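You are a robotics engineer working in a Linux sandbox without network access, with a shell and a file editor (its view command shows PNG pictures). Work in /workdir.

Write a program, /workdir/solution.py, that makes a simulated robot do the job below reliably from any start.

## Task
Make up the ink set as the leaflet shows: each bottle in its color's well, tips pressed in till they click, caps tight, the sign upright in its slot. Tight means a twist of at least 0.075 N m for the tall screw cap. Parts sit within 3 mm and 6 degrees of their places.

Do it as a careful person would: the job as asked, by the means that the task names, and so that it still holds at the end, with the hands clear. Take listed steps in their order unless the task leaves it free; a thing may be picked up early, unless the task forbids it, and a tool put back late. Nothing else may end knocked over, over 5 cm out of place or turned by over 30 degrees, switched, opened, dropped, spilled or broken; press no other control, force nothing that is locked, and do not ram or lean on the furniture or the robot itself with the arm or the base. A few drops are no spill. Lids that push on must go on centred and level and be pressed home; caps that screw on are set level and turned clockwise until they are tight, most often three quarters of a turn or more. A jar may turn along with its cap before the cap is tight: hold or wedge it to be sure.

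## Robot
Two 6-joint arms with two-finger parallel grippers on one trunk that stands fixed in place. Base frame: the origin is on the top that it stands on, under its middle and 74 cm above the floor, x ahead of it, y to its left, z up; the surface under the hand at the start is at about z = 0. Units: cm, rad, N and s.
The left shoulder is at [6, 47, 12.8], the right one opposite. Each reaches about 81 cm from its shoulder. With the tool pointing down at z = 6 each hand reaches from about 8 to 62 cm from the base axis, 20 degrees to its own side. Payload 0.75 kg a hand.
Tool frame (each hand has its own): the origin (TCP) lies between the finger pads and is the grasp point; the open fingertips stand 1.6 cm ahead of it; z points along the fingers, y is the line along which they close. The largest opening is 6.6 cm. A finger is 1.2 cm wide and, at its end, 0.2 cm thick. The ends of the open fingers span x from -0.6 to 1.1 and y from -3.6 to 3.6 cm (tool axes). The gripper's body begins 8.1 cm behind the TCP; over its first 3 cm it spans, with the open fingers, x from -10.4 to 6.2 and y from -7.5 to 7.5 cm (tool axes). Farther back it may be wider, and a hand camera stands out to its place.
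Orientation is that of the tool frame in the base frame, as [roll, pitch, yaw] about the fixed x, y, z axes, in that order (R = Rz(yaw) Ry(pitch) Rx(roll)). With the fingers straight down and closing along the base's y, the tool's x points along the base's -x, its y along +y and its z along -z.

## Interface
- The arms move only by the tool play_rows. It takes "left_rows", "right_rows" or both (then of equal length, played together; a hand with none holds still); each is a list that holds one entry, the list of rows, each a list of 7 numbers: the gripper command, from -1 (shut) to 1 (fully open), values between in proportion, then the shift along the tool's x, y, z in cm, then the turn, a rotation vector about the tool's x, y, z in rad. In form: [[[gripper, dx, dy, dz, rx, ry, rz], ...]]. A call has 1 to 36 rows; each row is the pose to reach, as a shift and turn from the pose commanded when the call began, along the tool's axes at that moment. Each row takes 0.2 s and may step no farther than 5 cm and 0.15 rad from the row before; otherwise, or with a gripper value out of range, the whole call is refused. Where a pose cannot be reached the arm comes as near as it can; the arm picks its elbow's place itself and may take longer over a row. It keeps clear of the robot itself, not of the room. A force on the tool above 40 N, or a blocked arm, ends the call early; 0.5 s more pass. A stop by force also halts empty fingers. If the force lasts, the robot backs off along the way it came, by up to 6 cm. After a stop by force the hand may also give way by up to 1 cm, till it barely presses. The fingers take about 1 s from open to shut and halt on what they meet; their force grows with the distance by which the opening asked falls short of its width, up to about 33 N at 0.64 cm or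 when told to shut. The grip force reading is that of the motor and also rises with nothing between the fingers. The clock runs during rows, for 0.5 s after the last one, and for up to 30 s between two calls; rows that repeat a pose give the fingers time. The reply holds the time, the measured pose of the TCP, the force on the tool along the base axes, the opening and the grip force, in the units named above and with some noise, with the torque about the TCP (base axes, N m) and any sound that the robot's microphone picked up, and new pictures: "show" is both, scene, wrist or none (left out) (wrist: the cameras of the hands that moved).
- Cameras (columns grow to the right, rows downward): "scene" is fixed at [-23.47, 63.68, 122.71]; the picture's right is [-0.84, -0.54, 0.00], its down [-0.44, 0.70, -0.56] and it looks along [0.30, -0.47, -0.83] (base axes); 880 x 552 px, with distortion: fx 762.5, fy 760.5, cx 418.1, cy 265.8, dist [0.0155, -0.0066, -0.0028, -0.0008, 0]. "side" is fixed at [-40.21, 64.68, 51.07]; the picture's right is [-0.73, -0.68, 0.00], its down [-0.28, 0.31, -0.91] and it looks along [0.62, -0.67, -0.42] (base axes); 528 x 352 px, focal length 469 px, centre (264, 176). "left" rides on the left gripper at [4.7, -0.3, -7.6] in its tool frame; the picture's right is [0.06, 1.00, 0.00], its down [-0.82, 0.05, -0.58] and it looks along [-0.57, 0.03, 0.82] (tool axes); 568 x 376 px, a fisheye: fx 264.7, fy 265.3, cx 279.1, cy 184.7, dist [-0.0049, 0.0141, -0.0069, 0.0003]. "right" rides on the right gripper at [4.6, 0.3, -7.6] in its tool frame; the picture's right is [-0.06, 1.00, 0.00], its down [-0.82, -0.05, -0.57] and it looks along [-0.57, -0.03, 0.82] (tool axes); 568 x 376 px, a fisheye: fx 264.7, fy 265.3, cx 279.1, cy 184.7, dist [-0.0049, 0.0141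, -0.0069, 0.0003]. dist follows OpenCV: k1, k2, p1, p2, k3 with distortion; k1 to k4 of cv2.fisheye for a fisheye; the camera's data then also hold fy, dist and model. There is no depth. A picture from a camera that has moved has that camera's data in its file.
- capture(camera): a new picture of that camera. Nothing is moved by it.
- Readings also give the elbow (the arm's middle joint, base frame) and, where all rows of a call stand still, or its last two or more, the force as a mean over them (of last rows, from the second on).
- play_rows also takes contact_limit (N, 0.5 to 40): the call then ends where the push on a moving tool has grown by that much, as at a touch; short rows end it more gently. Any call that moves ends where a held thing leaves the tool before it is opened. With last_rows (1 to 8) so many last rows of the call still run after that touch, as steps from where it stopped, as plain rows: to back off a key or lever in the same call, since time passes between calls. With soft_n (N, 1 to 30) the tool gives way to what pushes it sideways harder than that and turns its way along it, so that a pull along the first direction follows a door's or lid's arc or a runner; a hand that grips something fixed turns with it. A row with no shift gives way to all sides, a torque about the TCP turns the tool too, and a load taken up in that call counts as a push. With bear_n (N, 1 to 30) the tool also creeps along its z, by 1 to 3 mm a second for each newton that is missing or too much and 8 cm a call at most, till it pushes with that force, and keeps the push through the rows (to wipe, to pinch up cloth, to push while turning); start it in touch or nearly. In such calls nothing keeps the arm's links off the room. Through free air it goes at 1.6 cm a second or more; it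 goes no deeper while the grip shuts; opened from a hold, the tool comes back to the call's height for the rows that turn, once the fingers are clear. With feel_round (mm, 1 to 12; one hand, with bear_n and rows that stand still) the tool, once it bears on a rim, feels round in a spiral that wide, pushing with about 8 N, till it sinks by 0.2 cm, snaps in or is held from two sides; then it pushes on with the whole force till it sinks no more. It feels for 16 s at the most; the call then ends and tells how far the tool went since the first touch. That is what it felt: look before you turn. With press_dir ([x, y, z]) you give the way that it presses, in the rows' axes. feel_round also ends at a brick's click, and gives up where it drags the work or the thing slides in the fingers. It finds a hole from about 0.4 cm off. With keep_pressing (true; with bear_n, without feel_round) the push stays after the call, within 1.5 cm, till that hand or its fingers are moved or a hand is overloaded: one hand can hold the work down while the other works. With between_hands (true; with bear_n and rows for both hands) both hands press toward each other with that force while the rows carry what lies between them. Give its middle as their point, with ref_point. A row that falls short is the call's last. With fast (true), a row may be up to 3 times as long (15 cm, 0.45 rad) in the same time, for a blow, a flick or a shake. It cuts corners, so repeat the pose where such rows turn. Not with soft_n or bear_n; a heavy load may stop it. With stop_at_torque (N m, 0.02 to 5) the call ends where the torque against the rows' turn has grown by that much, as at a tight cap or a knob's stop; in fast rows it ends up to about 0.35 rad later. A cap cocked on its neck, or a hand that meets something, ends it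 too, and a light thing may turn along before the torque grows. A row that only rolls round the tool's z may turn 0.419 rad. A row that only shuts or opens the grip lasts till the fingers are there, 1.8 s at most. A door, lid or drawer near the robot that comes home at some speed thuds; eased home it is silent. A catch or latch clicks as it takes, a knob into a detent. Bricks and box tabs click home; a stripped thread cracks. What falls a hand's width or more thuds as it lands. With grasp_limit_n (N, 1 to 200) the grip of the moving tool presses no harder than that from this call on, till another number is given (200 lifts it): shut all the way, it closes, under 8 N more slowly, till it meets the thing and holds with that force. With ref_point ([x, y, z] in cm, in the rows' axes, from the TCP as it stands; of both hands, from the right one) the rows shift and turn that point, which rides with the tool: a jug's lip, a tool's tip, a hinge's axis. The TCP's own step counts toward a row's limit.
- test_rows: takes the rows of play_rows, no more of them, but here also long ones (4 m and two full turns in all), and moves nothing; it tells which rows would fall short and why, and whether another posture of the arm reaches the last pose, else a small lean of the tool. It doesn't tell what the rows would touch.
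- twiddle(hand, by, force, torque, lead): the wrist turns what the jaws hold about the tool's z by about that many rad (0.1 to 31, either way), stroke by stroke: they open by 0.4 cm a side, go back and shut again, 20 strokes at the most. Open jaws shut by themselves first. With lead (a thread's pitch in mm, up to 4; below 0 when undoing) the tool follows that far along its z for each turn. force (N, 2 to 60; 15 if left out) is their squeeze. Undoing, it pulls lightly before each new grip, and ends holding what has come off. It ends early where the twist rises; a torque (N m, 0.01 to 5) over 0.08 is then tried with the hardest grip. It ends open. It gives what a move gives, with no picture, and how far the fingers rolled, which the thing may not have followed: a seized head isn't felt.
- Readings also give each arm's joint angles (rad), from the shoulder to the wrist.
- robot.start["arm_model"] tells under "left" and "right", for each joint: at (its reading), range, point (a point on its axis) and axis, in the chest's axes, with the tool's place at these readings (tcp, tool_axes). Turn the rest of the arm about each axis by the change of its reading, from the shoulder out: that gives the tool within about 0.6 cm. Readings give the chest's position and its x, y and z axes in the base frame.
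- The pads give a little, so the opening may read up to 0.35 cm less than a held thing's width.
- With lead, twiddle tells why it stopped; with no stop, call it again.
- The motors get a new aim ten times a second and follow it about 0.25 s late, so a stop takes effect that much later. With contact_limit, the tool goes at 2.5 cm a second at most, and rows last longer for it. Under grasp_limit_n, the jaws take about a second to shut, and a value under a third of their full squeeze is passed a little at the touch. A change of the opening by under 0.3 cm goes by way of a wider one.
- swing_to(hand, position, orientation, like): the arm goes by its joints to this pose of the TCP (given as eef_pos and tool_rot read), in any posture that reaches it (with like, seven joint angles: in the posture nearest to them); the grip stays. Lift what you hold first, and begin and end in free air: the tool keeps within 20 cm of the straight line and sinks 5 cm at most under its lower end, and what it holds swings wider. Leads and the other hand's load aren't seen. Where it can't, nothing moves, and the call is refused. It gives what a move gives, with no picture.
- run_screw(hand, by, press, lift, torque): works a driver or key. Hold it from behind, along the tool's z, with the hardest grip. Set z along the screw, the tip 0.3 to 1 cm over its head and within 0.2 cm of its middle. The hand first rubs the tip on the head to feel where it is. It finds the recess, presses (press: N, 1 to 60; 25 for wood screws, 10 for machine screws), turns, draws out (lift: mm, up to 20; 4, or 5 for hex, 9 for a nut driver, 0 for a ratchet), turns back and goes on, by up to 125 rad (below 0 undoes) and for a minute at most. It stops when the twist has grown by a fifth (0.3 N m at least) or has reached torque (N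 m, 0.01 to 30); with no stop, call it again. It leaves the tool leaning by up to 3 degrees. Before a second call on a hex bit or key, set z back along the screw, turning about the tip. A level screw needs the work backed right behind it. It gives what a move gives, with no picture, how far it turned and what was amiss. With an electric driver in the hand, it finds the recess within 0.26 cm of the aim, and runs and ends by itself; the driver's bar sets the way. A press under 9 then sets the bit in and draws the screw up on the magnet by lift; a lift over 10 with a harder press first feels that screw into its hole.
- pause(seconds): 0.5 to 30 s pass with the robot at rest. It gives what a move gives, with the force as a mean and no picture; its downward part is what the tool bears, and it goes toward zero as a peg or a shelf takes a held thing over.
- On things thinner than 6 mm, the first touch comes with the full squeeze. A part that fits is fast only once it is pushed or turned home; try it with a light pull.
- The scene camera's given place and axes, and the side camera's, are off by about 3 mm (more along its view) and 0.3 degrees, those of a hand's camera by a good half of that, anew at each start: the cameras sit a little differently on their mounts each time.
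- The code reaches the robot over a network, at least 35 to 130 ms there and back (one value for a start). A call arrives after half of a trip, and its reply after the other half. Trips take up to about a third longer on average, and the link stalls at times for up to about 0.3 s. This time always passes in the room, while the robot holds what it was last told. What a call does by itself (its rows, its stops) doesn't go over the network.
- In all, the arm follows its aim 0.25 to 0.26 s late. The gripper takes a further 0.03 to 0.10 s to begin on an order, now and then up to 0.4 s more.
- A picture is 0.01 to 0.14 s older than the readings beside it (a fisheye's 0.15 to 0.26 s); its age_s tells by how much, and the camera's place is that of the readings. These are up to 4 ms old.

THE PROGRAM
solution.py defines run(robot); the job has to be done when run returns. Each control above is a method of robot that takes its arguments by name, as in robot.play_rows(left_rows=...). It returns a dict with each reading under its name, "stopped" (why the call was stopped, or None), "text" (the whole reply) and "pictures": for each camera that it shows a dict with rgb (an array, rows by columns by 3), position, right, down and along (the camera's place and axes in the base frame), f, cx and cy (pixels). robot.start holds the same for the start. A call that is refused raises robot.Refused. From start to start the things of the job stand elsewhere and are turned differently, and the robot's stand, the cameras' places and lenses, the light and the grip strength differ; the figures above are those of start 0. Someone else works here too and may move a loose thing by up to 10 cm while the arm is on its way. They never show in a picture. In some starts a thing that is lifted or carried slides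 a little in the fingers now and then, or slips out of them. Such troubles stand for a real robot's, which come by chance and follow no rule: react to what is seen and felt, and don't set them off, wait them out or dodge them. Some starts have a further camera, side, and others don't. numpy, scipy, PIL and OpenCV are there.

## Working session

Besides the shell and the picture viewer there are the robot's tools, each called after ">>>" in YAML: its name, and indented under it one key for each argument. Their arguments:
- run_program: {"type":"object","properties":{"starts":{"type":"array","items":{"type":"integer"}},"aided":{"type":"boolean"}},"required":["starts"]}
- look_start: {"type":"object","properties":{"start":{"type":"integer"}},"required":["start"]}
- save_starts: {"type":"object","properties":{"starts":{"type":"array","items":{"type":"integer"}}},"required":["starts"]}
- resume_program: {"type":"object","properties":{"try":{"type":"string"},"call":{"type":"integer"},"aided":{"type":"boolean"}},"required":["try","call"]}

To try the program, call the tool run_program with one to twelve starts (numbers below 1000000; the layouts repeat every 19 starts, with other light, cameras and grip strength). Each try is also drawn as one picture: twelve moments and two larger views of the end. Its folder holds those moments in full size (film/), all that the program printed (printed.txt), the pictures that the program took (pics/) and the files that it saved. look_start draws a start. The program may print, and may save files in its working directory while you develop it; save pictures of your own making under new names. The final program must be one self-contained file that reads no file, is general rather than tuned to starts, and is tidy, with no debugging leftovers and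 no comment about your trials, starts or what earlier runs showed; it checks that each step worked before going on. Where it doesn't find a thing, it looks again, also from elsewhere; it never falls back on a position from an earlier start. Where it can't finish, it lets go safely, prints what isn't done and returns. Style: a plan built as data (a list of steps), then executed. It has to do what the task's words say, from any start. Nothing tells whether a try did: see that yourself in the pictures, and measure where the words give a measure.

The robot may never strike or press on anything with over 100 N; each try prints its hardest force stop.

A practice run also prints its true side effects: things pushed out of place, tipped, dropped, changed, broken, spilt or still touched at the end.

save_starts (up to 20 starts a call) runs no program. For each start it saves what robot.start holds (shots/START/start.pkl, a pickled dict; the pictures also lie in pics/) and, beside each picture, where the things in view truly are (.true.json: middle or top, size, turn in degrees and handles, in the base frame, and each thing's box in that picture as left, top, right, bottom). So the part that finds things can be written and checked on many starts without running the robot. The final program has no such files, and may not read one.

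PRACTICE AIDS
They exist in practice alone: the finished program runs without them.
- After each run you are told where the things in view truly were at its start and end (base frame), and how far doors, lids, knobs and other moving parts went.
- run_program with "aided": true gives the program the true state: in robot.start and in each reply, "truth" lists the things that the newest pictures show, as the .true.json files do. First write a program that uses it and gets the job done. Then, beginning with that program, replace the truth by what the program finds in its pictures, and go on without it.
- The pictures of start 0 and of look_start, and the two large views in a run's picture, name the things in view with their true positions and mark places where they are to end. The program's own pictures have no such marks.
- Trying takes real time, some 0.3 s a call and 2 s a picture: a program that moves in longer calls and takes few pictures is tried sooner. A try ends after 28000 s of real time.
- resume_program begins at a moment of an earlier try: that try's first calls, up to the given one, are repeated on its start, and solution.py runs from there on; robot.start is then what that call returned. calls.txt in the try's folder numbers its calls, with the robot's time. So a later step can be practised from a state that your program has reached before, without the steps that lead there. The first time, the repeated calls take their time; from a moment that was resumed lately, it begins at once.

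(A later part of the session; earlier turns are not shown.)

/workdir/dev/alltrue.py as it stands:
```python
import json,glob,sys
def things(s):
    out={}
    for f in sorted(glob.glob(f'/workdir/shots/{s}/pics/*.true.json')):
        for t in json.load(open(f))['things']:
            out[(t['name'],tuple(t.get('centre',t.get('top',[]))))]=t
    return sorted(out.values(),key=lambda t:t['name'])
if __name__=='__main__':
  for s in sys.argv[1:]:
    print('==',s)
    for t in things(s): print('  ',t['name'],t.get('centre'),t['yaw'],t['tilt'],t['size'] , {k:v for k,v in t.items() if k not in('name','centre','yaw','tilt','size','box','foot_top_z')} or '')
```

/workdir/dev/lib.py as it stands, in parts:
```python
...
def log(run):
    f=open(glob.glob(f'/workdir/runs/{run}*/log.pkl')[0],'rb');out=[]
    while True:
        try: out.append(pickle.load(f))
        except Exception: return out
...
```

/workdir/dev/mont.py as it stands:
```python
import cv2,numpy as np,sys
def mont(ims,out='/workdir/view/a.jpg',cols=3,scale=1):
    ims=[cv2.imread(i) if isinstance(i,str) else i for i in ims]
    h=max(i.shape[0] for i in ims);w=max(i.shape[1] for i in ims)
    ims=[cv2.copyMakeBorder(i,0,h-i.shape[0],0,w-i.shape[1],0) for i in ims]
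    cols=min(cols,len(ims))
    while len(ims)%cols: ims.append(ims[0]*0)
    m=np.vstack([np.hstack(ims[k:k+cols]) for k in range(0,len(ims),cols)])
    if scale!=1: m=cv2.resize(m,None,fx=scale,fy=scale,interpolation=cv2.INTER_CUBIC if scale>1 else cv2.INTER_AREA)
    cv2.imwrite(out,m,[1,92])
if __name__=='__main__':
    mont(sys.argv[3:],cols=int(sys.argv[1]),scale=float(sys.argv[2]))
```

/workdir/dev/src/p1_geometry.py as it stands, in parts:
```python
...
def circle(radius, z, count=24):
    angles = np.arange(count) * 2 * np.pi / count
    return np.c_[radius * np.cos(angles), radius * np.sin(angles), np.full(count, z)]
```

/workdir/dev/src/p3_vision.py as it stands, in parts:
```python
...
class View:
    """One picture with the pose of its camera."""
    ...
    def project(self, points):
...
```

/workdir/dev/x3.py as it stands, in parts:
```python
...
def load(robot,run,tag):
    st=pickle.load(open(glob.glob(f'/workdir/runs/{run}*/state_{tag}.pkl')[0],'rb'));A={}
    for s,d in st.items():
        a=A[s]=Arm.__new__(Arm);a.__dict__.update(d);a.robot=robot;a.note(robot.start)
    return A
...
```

>>> run_program:
  starts: [19,20,21,22,24,26,28,29,32,37]
  aided: true

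```text
start 19: the program ran to its end; ended at 67 s after 20 calls; force stops 0; side effects: none; picture: runs/020_start19/film.png
truly, at the start (base frame, cm): square red bottle middle [6.7, 27.1, 1.4], turned -142.0 degrees; square orange bottle middle [32.2, 17.0, 4.3], turned 25.0 degrees; square yellow bottle middle [14.8, 12.3, 4.3], turned 62.0 degrees; square green bottle middle [41.6, 13.0, 4.3], turned -118.0 degrees; square blue bottle middle [32.1, 34.8, 3.1], turned 109.0 degrees; square purple bottle middle [18.7, 5.6, 4.3], turned -162.0 degrees; rainbow sign middle [43.7, 0.0, 7.5], turned -90.0 degrees; dropper tip middle [52.5, -30.7, 0.7], turned -84.0 degrees; tall screw cap middle [27.8, -35.2, 1.2], turned 179.0 degrees; dropper tip middle [38.4, -26.9, 2.8], turned 88.0 degrees; tall screw cap middle [15.2, 0.4, 3.3], turned 111.0 degrees; dropper tip middle [16.3, -13.9, 2.8], turned -81.0 degrees; tall screw cap middle [17.8, -35.1, 1.2], turned 11.0 degrees; dropper tip middle [13.7, 7.8, 2.8], turned 30.0 degrees; tall screw cap middle [43.8, -14.2, 3.3], turned -12.0 degrees; dropper tip middle [41.9, -34.3, 1.6], turned -55.0 degrees
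truly, at the end (base frame, cm): square red bottle middle [6.7, 27.1, 1.4], turned -142.0 degrees; square orange bottle middle [32.2, 17.0, 4.3], turned 25.0 degrees; square yellow bottle middle [14.8, 12.3, 4.3], turned 62.0 degrees; square green bottle middle [41.6, 13.0, 4.3], turned -118.0 degrees; square blue bottle middle [32.1, 34.8, 3.1], turned 109.0 degrees; square purple bottle middle [18.7, 5.6, 4.3], turned -162.0 degrees; rainbow sign middle [43.7, 0.0, 7.5], turned -90.0 degrees; dropper tip middle [52.5, -30.7, 0.7], turned -84.0 degrees; tall screw cap middle [27.8, -35.2, 1.2], turned 179.0 degrees; dropper tip middle [38.4, -26.9, 2.8], turned 88.0 degrees; tall screw cap middle [15.2, 0.4, 3.3], turned 111.0 degrees; dropper tip middle [16.3, -13.9, 2.8], turned -81.0 degrees; tall screw cap middle [17.8, -35.1, 1.2], turned 11.0 degrees; dropper tip middle [13.7, 7.8, 2.8], turned 30.0 degrees; tall screw cap middle [43.8, -14.2, 3.3], turned -12.0 degrees; dropper tip middle [41.9, -34.3, 1.6], turned -55.0 degrees
real 50 cpu 5

start 20: the program ran to its end; ended at 68 s after 20 calls; force stops 0; side effects: none; picture: runs/020_start20/film.png
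truly, at the start (base frame, cm): square red bottle middle [33.2, 15.9, 4.3], turned 170.0 degrees; square orange bottle middle [44.4, 9.5, 4.3], turned -19.0 degrees; square yellow bottle middle [21.4, 9.0, 4.3], turned -119.0 degrees; square green bottle middle [32.8, 29.3, 3.1], turned -123.0 degrees; square blue bottle middle [46.0, 30.8, 1.4], turned 174.0 degrees; square purple bottle middle [12.0, 17.2, 1.4], turned 73.0 degrees; rainbow sign middle [48.7, -5.0, 7.5], turned -90.0 degrees; dropper tip middle [27.3, -33.4, 2.8], turned 166.0 degrees; tall screw cap middle [22.1, -7.0, 3.3], turned 83.0 degrees; dropper tip middle [51.1, -24.9, 2.8], turned -91.0 degrees; tall screw cap middle [13.6, -26.1, 2.1], turned -79.0 degrees; dropper tip middle [32.1, -32.2, 2.8], turned 150.0 degrees; tall screw cap middle [50.1, -29.7, 3.3], turned -47.0 degrees; dropper tip middle [20.4, -19.8, 2.8], turned 160.0 degrees; tall screw cap middle [31.8, -21.5, 3.3], turned 10.0 degrees; dropper tip middle [45.7, -41.2, 0.7], turned -180.0 degrees
truly, at the end (base frame, cm): square red bottle middle [33.2, 15.9, 4.3], turned 170.0 degrees; square orange bottle middle [44.4, 9.5, 4.3], turned -19.0 degrees; square yellow bottle middle [21.4, 9.0, 4.3], turned -119.0 degrees; square green bottle middle [32.8, 29.3, 3.1], turned -123.0 degrees; square blue bottle middle [46.0, 30.8, 1.4], turned 174.0 degrees; square purple bottle middle [12.0, 17.2, 1.4], turned 73.0 degrees; rainbow sign middle [48.7, -5.0, 7.5], turned -90.0 degrees; dropper tip middle [27.3, -33.4, 2.8], turned 166.0 degrees; tall screw cap middle [22.1, -7.0, 3.3], turned 83.0 degrees; dropper tip middle [51.1, -24.9, 2.8], turned -91.0 degrees; tall screw cap middle [13.6, -26.1, 2.1], turned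 -79.0 degrees; dropper tip middle [32.1, -32.2, 2.8], turned 150.0 degrees; tall screw cap middle [50.1, -29.7, 3.3], turned -47.0 degrees; dropper tip middle [20.4, -19.8, 2.8], turned 160.0 degrees; tall screw cap middle [31.8, -21.5, 3.3], turned 10.0 degrees; dropper tip middle [45.7, -41.2, 0.7], turned -180.0 degrees
real 56 cpu 5

start 21: the program ran to its end; ended at 68 s after 20 calls; force stops 0; side effects: none; picture: runs/020_start21/film.png
truly, at the start (base frame, cm): square red bottle middle [30.8, 22.0, 4.3], turned 106.0 degrees; square orange bottle middle [5.9, 26.2, 3.1], turned -32.0 degrees; square yellow bottle middle [19.4, 39.2, 3.1], turned 119.0 degrees; square green bottle middle [12.9, 31.6, 4.3], turned -64.0 degrees; square blue bottle middle [27.4, 36.1, 4.3], turned 91.0 degrees; square purple bottle middle [31.4, 40.7, 3.1], turned -156.0 degrees; rainbow sign middle [38.7, 5.0, 7.5], turned -90.0 degrees; dropper tip middle [36.4, -7.5, 2.8], turned 88.0 degrees; tall screw cap middle [19.5, -29.8, 1.2], turned -2.0 degrees; dropper tip middle [35.6, -28.2, 1.6], turned -105.0 degrees; tall screw cap middle [45.5, -19.6, 1.2], turned 80.0 degrees; dropper tip middle [4.0, -25.7, 0.8], turned 91.0 degrees; tall screw cap middle [35.1, -14.8, 3.3], turned -41.0 degrees; dropper tip middle [10.2, 5.6, 2.8], turned -17.0 degrees; tall screw cap middle [5.3, -18.8, 2.1], turned -75.0 degrees; dropper tip middle [13.1, -5.2, 2.8], turned -145.0 degrees
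truly, at the end (base frame, cm): square red bottle middle [30.8, 22.0, 4.3], turned 106.0 degrees; square orange bottle middle [5.9, 26.2, 3.1], turned -32.0 degrees; square yellow bottle middle [19.4, 39.2, 3.1], turned 119.0 degrees; square green bottle middle [12.9, 31.6, 4.3], turned -64.0 degrees; square blue bottle middle [27.4, 36.1, 4.3], turned 91.0 degrees; square purple bottle middle [31.4, 40.7, 3.1], turned -156.0 degrees; rainbow sign middle [38.7, 5.0, 7.5], turned -90.0 degrees; dropper tip middle [36.4, -7.5, 2.8], turned 88.0 degrees; tall screw cap middle [19.5, -29.8, 1.2], turned -2.0 degrees; dropper tip middle [35.6, -28.2, 1.6], turned -105.0 degrees; tall screw cap middle [45.5, -19.6, 1.2], turned 80.0 degrees; dropper tip middle [4.0, -25.7, 0.8], turned 91.0 degrees; tall screw cap middle [35.1, -14.8, 3.3], turned -41.0 degrees; dropper tip middle [10.2, 5.6, 2.8], turned -17.0 degrees; tall screw cap middle [5.3, -18.8, 2.1], turned -75.0 degrees; dropper tip middle [13.1, -5.2, 2.8], turned -145.0 degrees
real 52 cpu 5

start 22: the program ran to its end; ended at 68 s after 20 calls; force stops 0; side effects: none; picture: runs/020_start22/film.png
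truly, at the start (base frame, cm): square red bottle middle [47.5, 13.9, 4.3], turned 2.0 degrees; square orange bottle middle [25.9, 40.1, 3.1], turned 180.0 degrees; square yellow bottle middle [43.4, 35.9, 4.3], turned 9.0 degrees; square green bottle middle [57.3, 38.1, 1.4], turned 3.0 degrees; square blue bottle middle [41.7, 26.5, 4.3], turned 71.0 degrees; square purple bottle middle [36.7, 41.2, 1.4], turned -177.0 degrees; rainbow sign middle [48.7, 5.0, 7.5], turned -90.0 degrees; dropper tip middle [18.4, -12.3, 2.8], turned -174.0 degrees; tall screw cap middle [32.3, -15.5, 3.3], turned 120.0 degrees; dropper tip middle [53.0, -22.2, 1.6], turned 127.0 degrees; tall screw cap middle [49.2, -2.5, 3.3], turned -25.0 degrees; dropper tip middle [16.7, -28.7, 1.6], turned -148.0 degrees; tall screw cap middle [32.9, -31.6, 2.1], turned 39.0 degrees; dropper tip middle [20.3, 8.5, 2.8], turned -169.0 degrees; tall screw cap middle [40.2, -9.0, 3.3], turned 103.0 degrees; dropper tip middle [20.7, -28.1, 1.6], turned 58.0 degrees
truly, at the end (base frame, cm): square red bottle middle [47.5, 13.9, 4.3], turned 2.0 degrees; square orange bottle middle [25.9, 40.1, 3.1], turned 180.0 degrees; square yellow bottle middle [43.4, 35.9, 4.3], turned 9.0 degrees; square green bottle middle [57.3, 38.1, 1.4], turned 3.0 degrees; square blue bottle middle [41.7, 26.5, 4.3], turned 71.0 degrees; square purple bottle middle [36.7, 41.2, 1.4], turned -177.0 degrees; rainbow sign middle [48.7, 5.0, 7.5], turned -90.0 degrees; dropper tip middle [18.4, -12.3, 2.8], turned -174.0 degrees; tall screw cap middle [32.3, -15.5, 3.3], turned 120.0 degrees; dropper tip middle [53.0, -22.2, 1.6], turned 127.0 degrees; tall screw cap middle [49.2, -2.5, 3.3], turned -25.0 degrees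; dropper tip middle [16.7, -28.7, 1.6], turned -148.0 degrees; tall screw cap middle [32.9, -31.6, 2.1], turned 39.0 degrees; dropper tip middle [20.3, 8.5, 2.8], turned -169.0 degrees; tall screw cap middle [40.2, -9.0, 3.3], turned 103.0 degrees; dropper tip middle [20.7, -28.1, 1.6], turned 58.0 degrees
real 56 cpu 5

start 24: the program ran to its end; ended at 68 s after 20 calls; force stops 0; side effects: none; picture: runs/020_start24/film.png
truly, at the start (base frame, cm): square red bottle middle [49.8, 22.0, 4.3], turned 36.0 degrees; square orange bottle middle [18.4, 16.4, 4.3], turned -32.0 degrees; square yellow bottle middle [48.9, 34.2, 4.3], turned 106.0 degrees; square green bottle middle [21.7, 29.8, 4.3], turned -43.0 degrees; square blue bottle middle [50.3, -8.9, 4.3], turned 17.0 degrees; square purple bottle middle [47.0, 27.7, 4.3], turned 0.0 degrees; rainbow sign middle [48.7, 5.0, 7.5], turned -90.0 degrees; dropper tip middle [19.6, -29.3, 1.6], turned -32.0 degrees; tall screw cap middle [44.2, -28.2, 2.1], turned 73.0 degrees; dropper tip middle [14.7, -24.2, 0.7], turned -89.0 degrees; tall screw cap middle [21.1, 10.8, 3.3], turned -105.0 degrees; dropper tip middle [30.4, -8.7, 2.8], turned -176.0 degrees; tall screw cap middle [46.4, -4.2, 3.3], turned -114.0 degrees; dropper tip middle [18.7, -0.4, 2.8], turned 76.0 degrees; tall screw cap middle [36.1, -28.6, 2.1], turned 8.0 degrees; dropper tip middle [43.7, -13.1, 2.8], turned -177.0 degrees
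truly, at the end (base frame, cm): square red bottle middle [49.8, 22.0, 4.3], turned 36.0 degrees; square orange bottle middle [18.4, 16.4, 4.3], turned -32.0 degrees; square yellow bottle middle [48.9, 34.2, 4.3], turned 106.0 degrees; square green bottle middle [21.7, 29.8, 4.3], turned -43.0 degrees; square blue bottle middle [50.3, -8.9, 4.3], turned 17.0 degrees; square purple bottle middle [47.0, 27.7, 4.3], turned 0.0 degrees; rainbow sign middle [48.7, 5.0, 7.5], turned -90.0 degrees; dropper tip middle [19.6, -29.3, 1.6], turned -32.0 degrees; tall screw cap middle [44.2, -28.2, 2.1], turned 73.0 degrees; dropper tip middle [14.7, -24.2, 0.7], turned -89.0 degrees; tall screw cap middle [21.1, 10.8, 3.3], turned -105.0 degrees; dropper tip middle [30.4, -8.7, 2.8], turned -176.0 degrees; tall screw cap middle [46.4, -4.2, 3.3], turned -114.0 degrees; dropper tip middle [18.7, -0.4, 2.8], turned 76.0 degrees; tall screw cap middle [36.1, -28.6, 2.1], turned 8.0 degrees; dropper tip middle [43.7, -13.1, 2.8], turned -177.0 degrees
real 57 cpu 5

start 26: the program ran to its end; ended at 68 s after 20 calls; force stops 0; side effects: none; picture: runs/020_start26/film.png
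truly, at the start (base frame, cm): square red bottle middle [9.8, 22.5, 4.3], turned 90.0 degrees; square orange bottle middle [13.7, -7.6, 4.3], turned 5.0 degrees; square yellow bottle middle [29.2, 18.3, 4.3], turned 46.0 degrees; square green bottle middle [11.5, 17.7, 4.3], turned 36.0 degrees; square blue bottle middle [41.6, 26.3, 4.3], turned 158.0 degrees; square purple bottle middle [10.5, 28.5, 4.3], turned 55.0 degrees; rainbow sign middle [38.7, 0.0, 7.5], turned -90.0 degrees; dropper tip middle [42.9, -27.6, 1.6], turned -166.0 degrees; tall screw cap middle [35.1, -36.6, 2.1], turned 161.0 degrees; dropper tip middle [18.7, -36.4, 1.6], turned 14.0 degrees; tall screw cap middle [15.4, -17.5, 3.3], turned -107.0 degrees; dropper tip middle [3.4, -29.1, 0.7], turned 16.0 degrees; tall screw cap middle [21.1, -30.9, 3.3], turned -175.0 degrees; dropper tip middle [9.2, -19.0, 2.8], turned 13.0 degrees; tall screw cap middle [4.3, -20.9, 2.1], turned -96.0 degrees; dropper tip middle [10.9, 5.1, 2.8], turned 10.0 degrees
truly, at the end (base frame, cm): square red bottle middle [9.8, 22.5, 4.3], turned 90.0 degrees; square orange bottle middle [13.7, -7.6, 4.3], turned 5.0 degrees; square yellow bottle middle [29.2, 18.3, 4.3], turned 46.0 degrees; square green bottle middle [11.5, 17.7, 4.3], turned 36.0 degrees; square blue bottle middle [41.6, 26.3, 4.3], turned 158.0 degrees; square purple bottle middle [10.5, 28.5, 4.3], turned 55.0 degrees; rainbow sign middle [38.7, 0.0, 7.5], turned -90.0 degrees; dropper tip middle [42.9, -27.6, 1.6], turned -166.0 degrees; tall screw cap middle [35.1, -36.6, 2.1], turned 161.0 degrees; dropper tip middle [18.7, -36.4, 1.6], turned 14.0 degrees; tall screw cap middle [15.4, -17.5, 3.3], turned -107.0 degrees;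 dropper tip middle [3.4, -29.1, 0.7], turned 16.0 degrees; tall screw cap middle [21.1, -30.9, 3.3], turned -175.0 degrees; dropper tip middle [9.2, -19.0, 2.8], turned 13.0 degrees; tall screw cap middle [4.3, -20.9, 2.1], turned -96.0 degrees; dropper tip middle [10.9, 5.1, 2.8], turned 10.0 degrees
real 56 cpu 5

start 28: the program ran to its end; ended at 67 s after 20 calls; force stops 0; side effects: none; picture: runs/020_start28/film.png
truly, at the start (base frame, cm): square red bottle middle [14.3, 25.5, 4.3], turned -105.0 degrees; square orange bottle middle [16.1, 19.9, 4.3], turned -122.0 degrees; square yellow bottle middle [14.7, 10.9, 4.3], turned 162.0 degrees; square green bottle middle [17.3, 2.7, 4.3], turned -6.0 degrees; square blue bottle middle [21.6, 26.7, 4.3], turned 175.0 degrees; square purple bottle middle [35.9, 34.4, 3.1], turned -178.0 degrees; rainbow sign middle [43.7, 0.0, 7.5], turned -90.0 degrees; dropper tip middle [13.9, -29.8, 2.8], turned 129.0 degrees; tall screw cap middle [17.9, -34.5, 2.1], turned 128.0 degrees; dropper tip middle [25.8, -13.2, 2.8], turned -96.0 degrees; tall screw cap middle [29.2, -33.9, 2.1], turned 43.0 degrees; dropper tip middle [45.1, -33.9, 1.6], turned 156.0 degrees; tall screw cap middle [40.5, -36.4, 2.1], turned 23.0 degrees; dropper tip middle [15.1, -20.6, 2.8], turned -88.0 degrees; tall screw cap middle [26.0, -25.9, 3.3], turned 167.0 degrees; dropper tip middle [34.0, -36.2, 0.7], turned 2.0 degrees
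truly, at the end (base frame, cm): square red bottle middle [14.3, 25.5, 4.3], turned -105.0 degrees; square orange bottle middle [16.1, 19.9, 4.3], turned -122.0 degrees; square yellow bottle middle [14.7, 10.9, 4.3], turned 162.0 degrees; square green bottle middle [17.3, 2.7, 4.3], turned -6.0 degrees; square blue bottle middle [21.6, 26.7, 4.3], turned 175.0 degrees; square purple bottle middle [35.9, 34.4, 3.1], turned -178.0 degrees; rainbow sign middle [43.7, 0.0, 7.5], turned -90.0 degrees; dropper tip middle [13.9, -29.8, 2.8], turned 129.0 degrees; tall screw cap middle [17.9, -34.5, 2.1], turned 128.0 degrees; dropper tip middle [25.8, -13.2, 2.8], turned -96.0 degrees; tall screw cap middle [29.2, -33.9, 2.1], turned 43.0 degrees; dropper tip middle [45.1, -33.9, 1.6], turned 156.0 degrees; tall screw cap middle [40.5, -36.4, 2.1], turned 23.0 degrees; dropper tip middle [15.1, -20.6, 2.8], turned -88.0 degrees; tall screw cap middle [26.0, -25.9, 3.3], turned 167.0 degrees; dropper tip middle [34.0, -36.2, 0.7], turned 2.0 degrees
real 55 cpu 5

start 29: the program ran to its end; ended at 68 s after 20 calls; force stops 0; side effects: none; picture: runs/020_start29/film.png
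truly, at the start (base frame, cm): square red bottle middle [43.7, 40.8, 3.1], turned -115.0 degrees; square orange bottle middle [21.0, -9.6, 4.3], turned -93.0 degrees; square yellow bottle middle [33.1, 29.4, 4.3], turned 32.0 degrees; square green bottle middle [34.2, 34.6, 4.3], turned -85.0 degrees; square blue bottle middle [20.1, 19.6, 4.3], turned 116.0 degrees; square purple bottle middle [14.8, 30.1, 4.3], turned 134.0 degrees; rainbow sign middle [43.7, 5.0, 7.5], turned -90.0 degrees; dropper tip middle [8.6, 12.8, 1.6], turned 29.0 degrees; tall screw cap middle [47.9, -29.6, 1.2], turned -157.0 degrees; dropper tip middle [14.3, 7.6, 2.8], turned 51.0 degrees; tall screw cap middle [26.6, -14.3, 3.3], turned 103.0 degrees; dropper tip middle [15.2, 1.4, 2.8], turned -9.0 degrees; tall screw cap middle [50.5, -22.8, 1.2], turned -94.0 degrees; dropper tip middle [21.7, -31.3, 1.6], turned 72.0 degrees; tall screw cap middle [39.5, -23.1, 3.3], turned 86.0 degrees; dropper tip middle [45.9, -15.0, 2.8], turned 82.0 degrees
truly, at the end (base frame, cm): square red bottle middle [43.7, 40.8, 3.1], turned -115.0 degrees; square orange bottle middle [21.0, -9.6, 4.3], turned -93.0 degrees; square yellow bottle middle [33.1, 29.4, 4.3], turned 32.0 degrees; square green bottle middle [34.2, 34.6, 4.3], turned -85.0 degrees; square blue bottle middle [20.1, 19.6, 4.3], turned 116.0 degrees; square purple bottle middle [14.8, 30.1, 4.3], turned 134.0 degrees; rainbow sign middle [43.7, 5.0, 7.5], turned -90.0 degrees; dropper tip middle [8.6, 12.8, 1.6], turned 29.0 degrees; tall screw cap middle [47.9, -29.6, 1.2], turned -157.0 degrees; dropper tip middle [14.3, 7.6, 2.8], turned 51.0 degrees; tall screw cap middle [26.6, -14.3, 3.3], turned 103.0 degrees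; dropper tip middle [15.2, 1.4, 2.8], turned -9.0 degrees; tall screw cap middle [50.5, -22.8, 1.2], turned -94.0 degrees; dropper tip middle [21.7, -31.3, 1.6], turned 72.0 degrees; tall screw cap middle [39.5, -23.1, 3.3], turned 86.0 degrees; dropper tip middle [45.9, -15.0, 2.8], turned 82.0 degrees
real 55 cpu 5

start 32: the program ran to its end; ended at 68 s after 20 calls; force stops 0; side effects: none; picture: runs/020_start32/film.png
truly, at the start (base frame, cm): square red bottle middle [30.9, 38.6, 3.1], turned 164.0 degrees; square orange bottle middle [38.8, 19.0, 4.3], turned -93.0 degrees; square yellow bottle middle [31.5, 29.9, 4.3], turned -139.0 degrees; square green bottle middle [10.4, 25.0, 4.3], turned -113.0 degrees; square blue bottle middle [4.5, 29.9, 1.4], turned -175.0 degrees; square purple bottle middle [19.0, 22.3, 4.3], turned 134.0 degrees; rainbow sign middle [38.7, 5.0, 7.5], turned -90.0 degrees; dropper tip middle [10.3, 17.2, 2.8], turned 155.0 degrees; tall screw cap middle [16.3, -11.5, 3.3], turned -19.0 degrees; dropper tip middle [40.2, -22.5, 2.8], turned -102.0 degrees; tall screw cap middle [39.4, 14.4, 3.3], turned -49.0 degrees; dropper tip middle [34.5, -17.8, 2.8], turned -77.0 degrees; tall screw cap middle [4.5, -17.7, 1.2], turned -90.0 degrees; dropper tip middle [8.4, 10.9, 2.8], turned 21.0 degrees; tall screw cap middle [36.0, -32.2, 2.1], turned -102.0 degrees; dropper tip middle [35.7, -13.4, 2.8], turned 63.0 degrees
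truly, at the end (base frame, cm): square red bottle middle [30.9, 38.6, 3.1], turned 164.0 degrees; square orange bottle middle [38.8, 19.0, 4.3], turned -93.0 degrees; square yellow bottle middle [31.5, 29.9, 4.3], turned -139.0 degrees; square green bottle middle [10.4, 25.0, 4.3], turned -113.0 degrees; square blue bottle middle [4.5, 29.9, 1.4], turned -175.0 degrees; square purple bottle middle [19.0, 22.3, 4.3], turned 134.0 degrees; rainbow sign middle [38.7, 5.0, 7.5], turned -90.0 degrees; dropper tip middle [10.3, 17.2, 2.8], turned 155.0 degrees; tall screw cap middle [16.3, -11.5, 3.3], turned -19.0 degrees; dropper tip middle [40.2, -22.5, 2.8], turned -102.0 degrees; tall screw cap middle [39.4, 14.4, 3.3], turned -49.0 degrees; dropper tip middle [34.5, -17.8, 2.8], turned -77.0 degrees; tall screw cap middle [4.5, -17.7, 1.2], turned -90.0 degrees; dropper tip middle [8.4, 10.9, 2.8], turned 21.0 degrees; tall screw cap middle [36.0, -32.2, 2.1], turned -102.0 degrees; dropper tip middle [35.7, -13.4, 2.8], turned 63.0 degrees
real 51 cpu 5

start 37: the program ran to its end; ended at 66 s after 20 calls; force stops 0; side effects: none; picture: runs/020_start37/film.png
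truly, at the start (base frame, cm): square red bottle middle [9.0, 28.6, 1.4], turned 170.0 degrees; square orange bottle middle [21.3, 36.3, 1.4], turned -99.0 degrees; square yellow bottle middle [6.9, 14.1, 1.4], turned -3.0 degrees; square green bottle middle [20.2, 18.1, 4.3], turned -30.0 degrees; square blue bottle middle [26.1, 34.6, 3.1], turned 164.0 degrees; square purple bottle middle [33.1, 23.3, 4.3], turned -54.0 degrees; rainbow sign middle [43.7, 0.0, 7.5], turned -90.0 degrees; dropper tip middle [40.3, -17.7, 2.8], turned -18.0 degrees; tall screw cap middle [50.3, -29.6, 1.2], turned 90.0 degrees; dropper tip middle [15.9, 6.6, 2.8], turned 35.0 degrees; tall screw cap middle [15.6, -33.9, 2.1], turned 42.0 degrees; dropper tip middle [32.5, -29.7, 2.8], turned -59.0 degrees; tall screw cap middle [43.5, -29.8, 3.3], turned -20.0 degrees; dropper tip middle [44.1, -20.8, 2.8], turned -115.0 degrees; tall screw cap middle [15.8, -9.9, 3.3], turned 95.0 degrees; dropper tip middle [16.5, -1.4, 2.8], turned -30.0 degrees
truly, at the end (base frame, cm): square red bottle middle [9.0, 28.6, 1.4], turned 170.0 degrees; square orange bottle middle [21.3, 36.3, 1.4], turned -99.0 degrees; square yellow bottle middle [6.9, 14.1, 1.4], turned -3.0 degrees; square green bottle middle [20.2, 18.1, 4.3], turned -30.0 degrees; square blue bottle middle [26.1, 34.6, 3.1], turned 164.0 degrees; square purple bottle middle [33.1, 23.3, 4.3], turned -54.0 degrees; rainbow sign middle [43.7, 0.0, 7.5], turned -90.0 degrees; dropper tip middle [40.3, -17.7, 2.8], turned -18.0 degrees; tall screw cap middle [50.3, -29.6, 1.2], turned 90.0 degrees; dropper tip middle [15.9, 6.6, 2.8], turned 35.0 degrees; tall screw cap middle [15.6, -33.9, 2.1], turned 42.0 degrees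; dropper tip middle [32.5, -29.7, 2.8], turned -59.0 degrees; tall screw cap middle [43.5, -29.8, 3.3], turned -20.0 degrees; dropper tip middle [44.1, -20.8, 2.8], turned -115.0 degrees; tall screw cap middle [15.8, -9.9, 3.3], turned 95.0 degrees; dropper tip middle [16.5, -1.4, 2.8], turned -30.0 degrees
real 54 cpu 5
```

```bash
cd /workdir/dev; cat >> lib.py <<'E'

def survey(s):
    V,D,F,base,cal=pickle.load(open(f'/workdir/runs/020_start{s}/x.pkl','rb'));return V,D,F,base,cal
def true_parts(s):
    T={}
    for n,kw,r in log(f'020_start{s}'):
        for t in r.get('truth') or []:
            k=[k for k in T if k[0]==t['name'] and np.linalg.norm(np.subtract(k[1],t['centre']))<1.5]
            T[k[0] if k else (t['name'],tuple(t['centre']))]=t
    T=list(T.values());sg=[t for t in T if 'sign' in t['name']][0]['centre'];off=np.array([np.round((sg[0]-3.7)/5)*5+3.7-14.26,sg[1],0])
    return [(t['name'],t['centre']-off,t['yaw'],t['tilt']) for t in T]
E
python -c "
from lib import *
V,D,F,base,cal=survey(19)
mont([v[1]['rgb'][...,::-1] for v in V[3:5]+V[7:]],cols=3)
for s in (19, 20, 21, 22, 24, 26, 28, 29, 32, 37): print(len(true_parts(s)))
"
```

```text
16
16
16
16
16
16
16
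16
16
16
```

View /workdir/view/a.jpg

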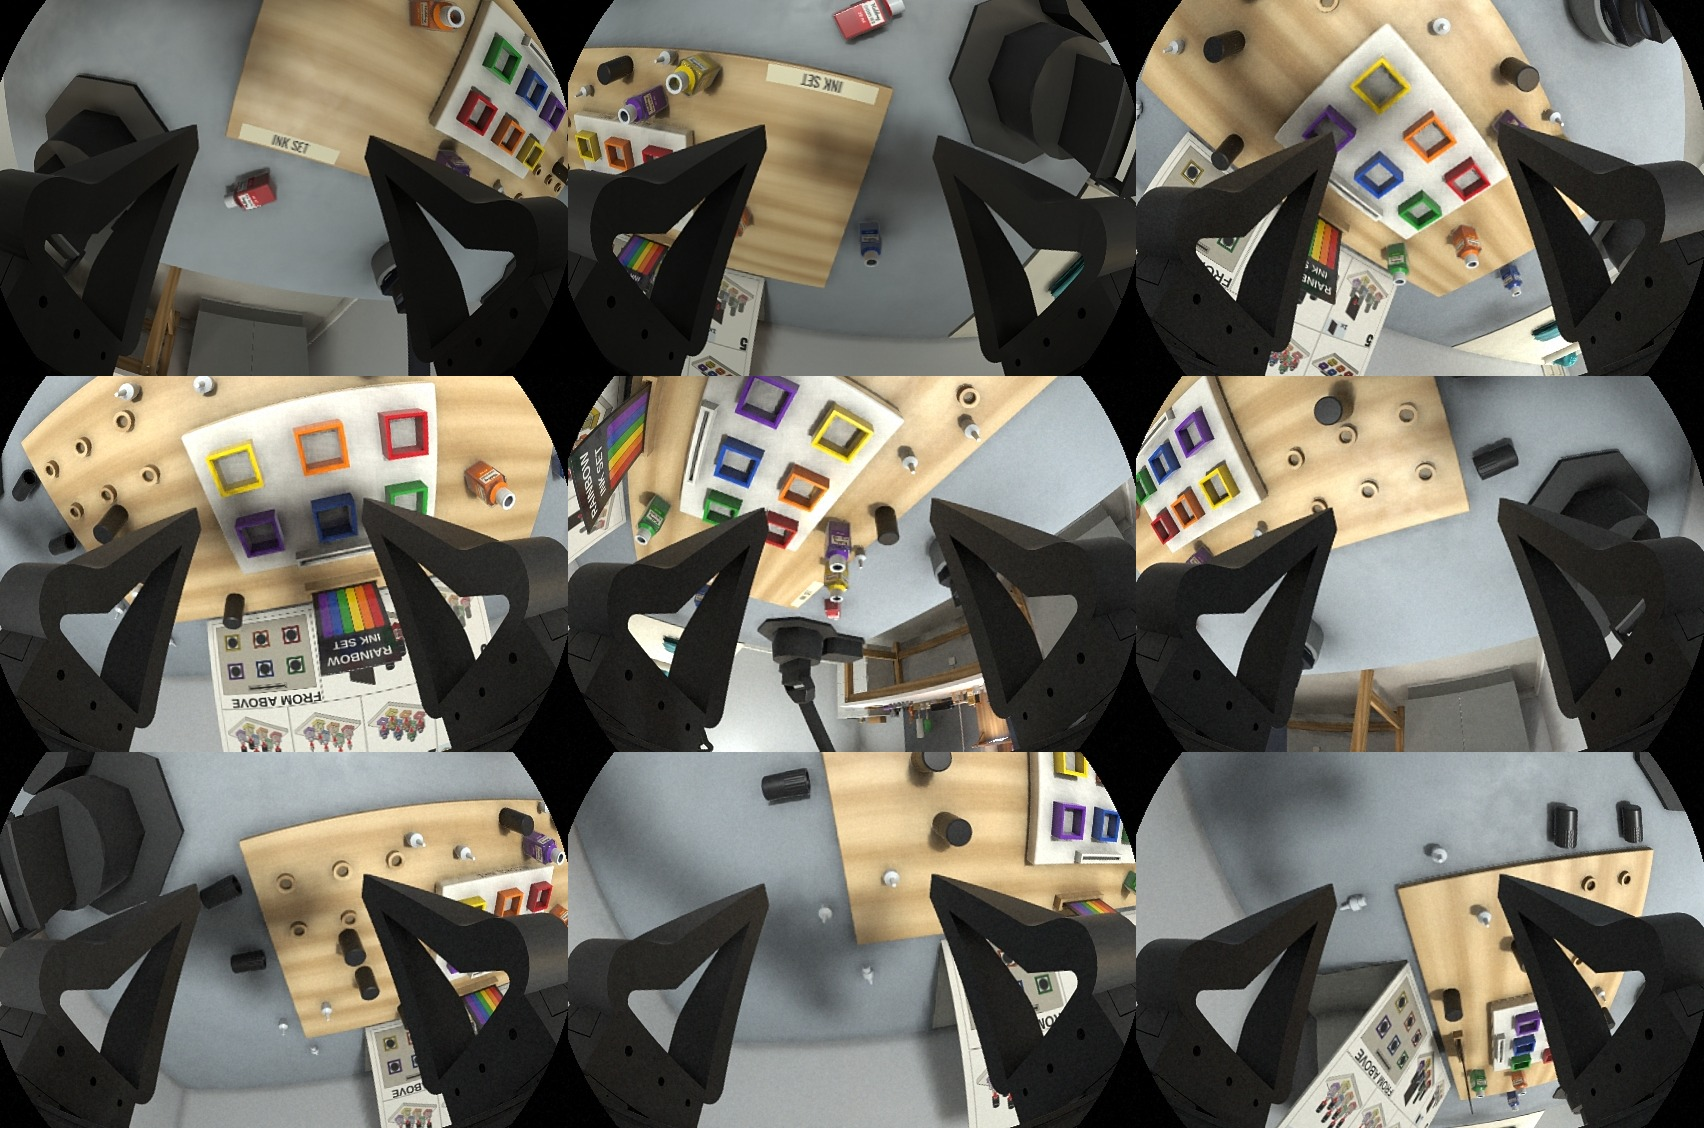

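```bash
cd /workdir/dev; cat > t.py <<'E'
from lib import *
ims=[]
for s in (19,20,21,37):
    V,D,F,base,cal=survey(s)
    for i in (5,6,12,13):
        tag,pic,pose,m,o=V[i];v=View(pic,pose,np.ones(3));im=cv2.resize(np.ascontiguousarray(pic['rgb'][...,::-1]),None,fx=2,fy=2,interpolation=cv2.INTER_CUBIC)
        C=np.array([[34.3,-20.9,26],[19.2,-20.9,0],[19.2,20.9,0],[34.3,20.9,26]])
        for a,b in zip(C,C[1:]):
            for p in v.project(np.linspace(a,b,30))*2+.5: cv2.circle(im,tuple(int(x) for x in p),2,(0,0,255),-1)
        c=np.clip(v.project([21,20 if i<7 else -20,4])*2,[220,200],[916,552]).astype(int)
        ims.append(im[c[1]-200:c[1]+200,c[0]-220:c[0]+220])
mont(ims,cols=4)
E
python t.py
```

```text
(no output)
```

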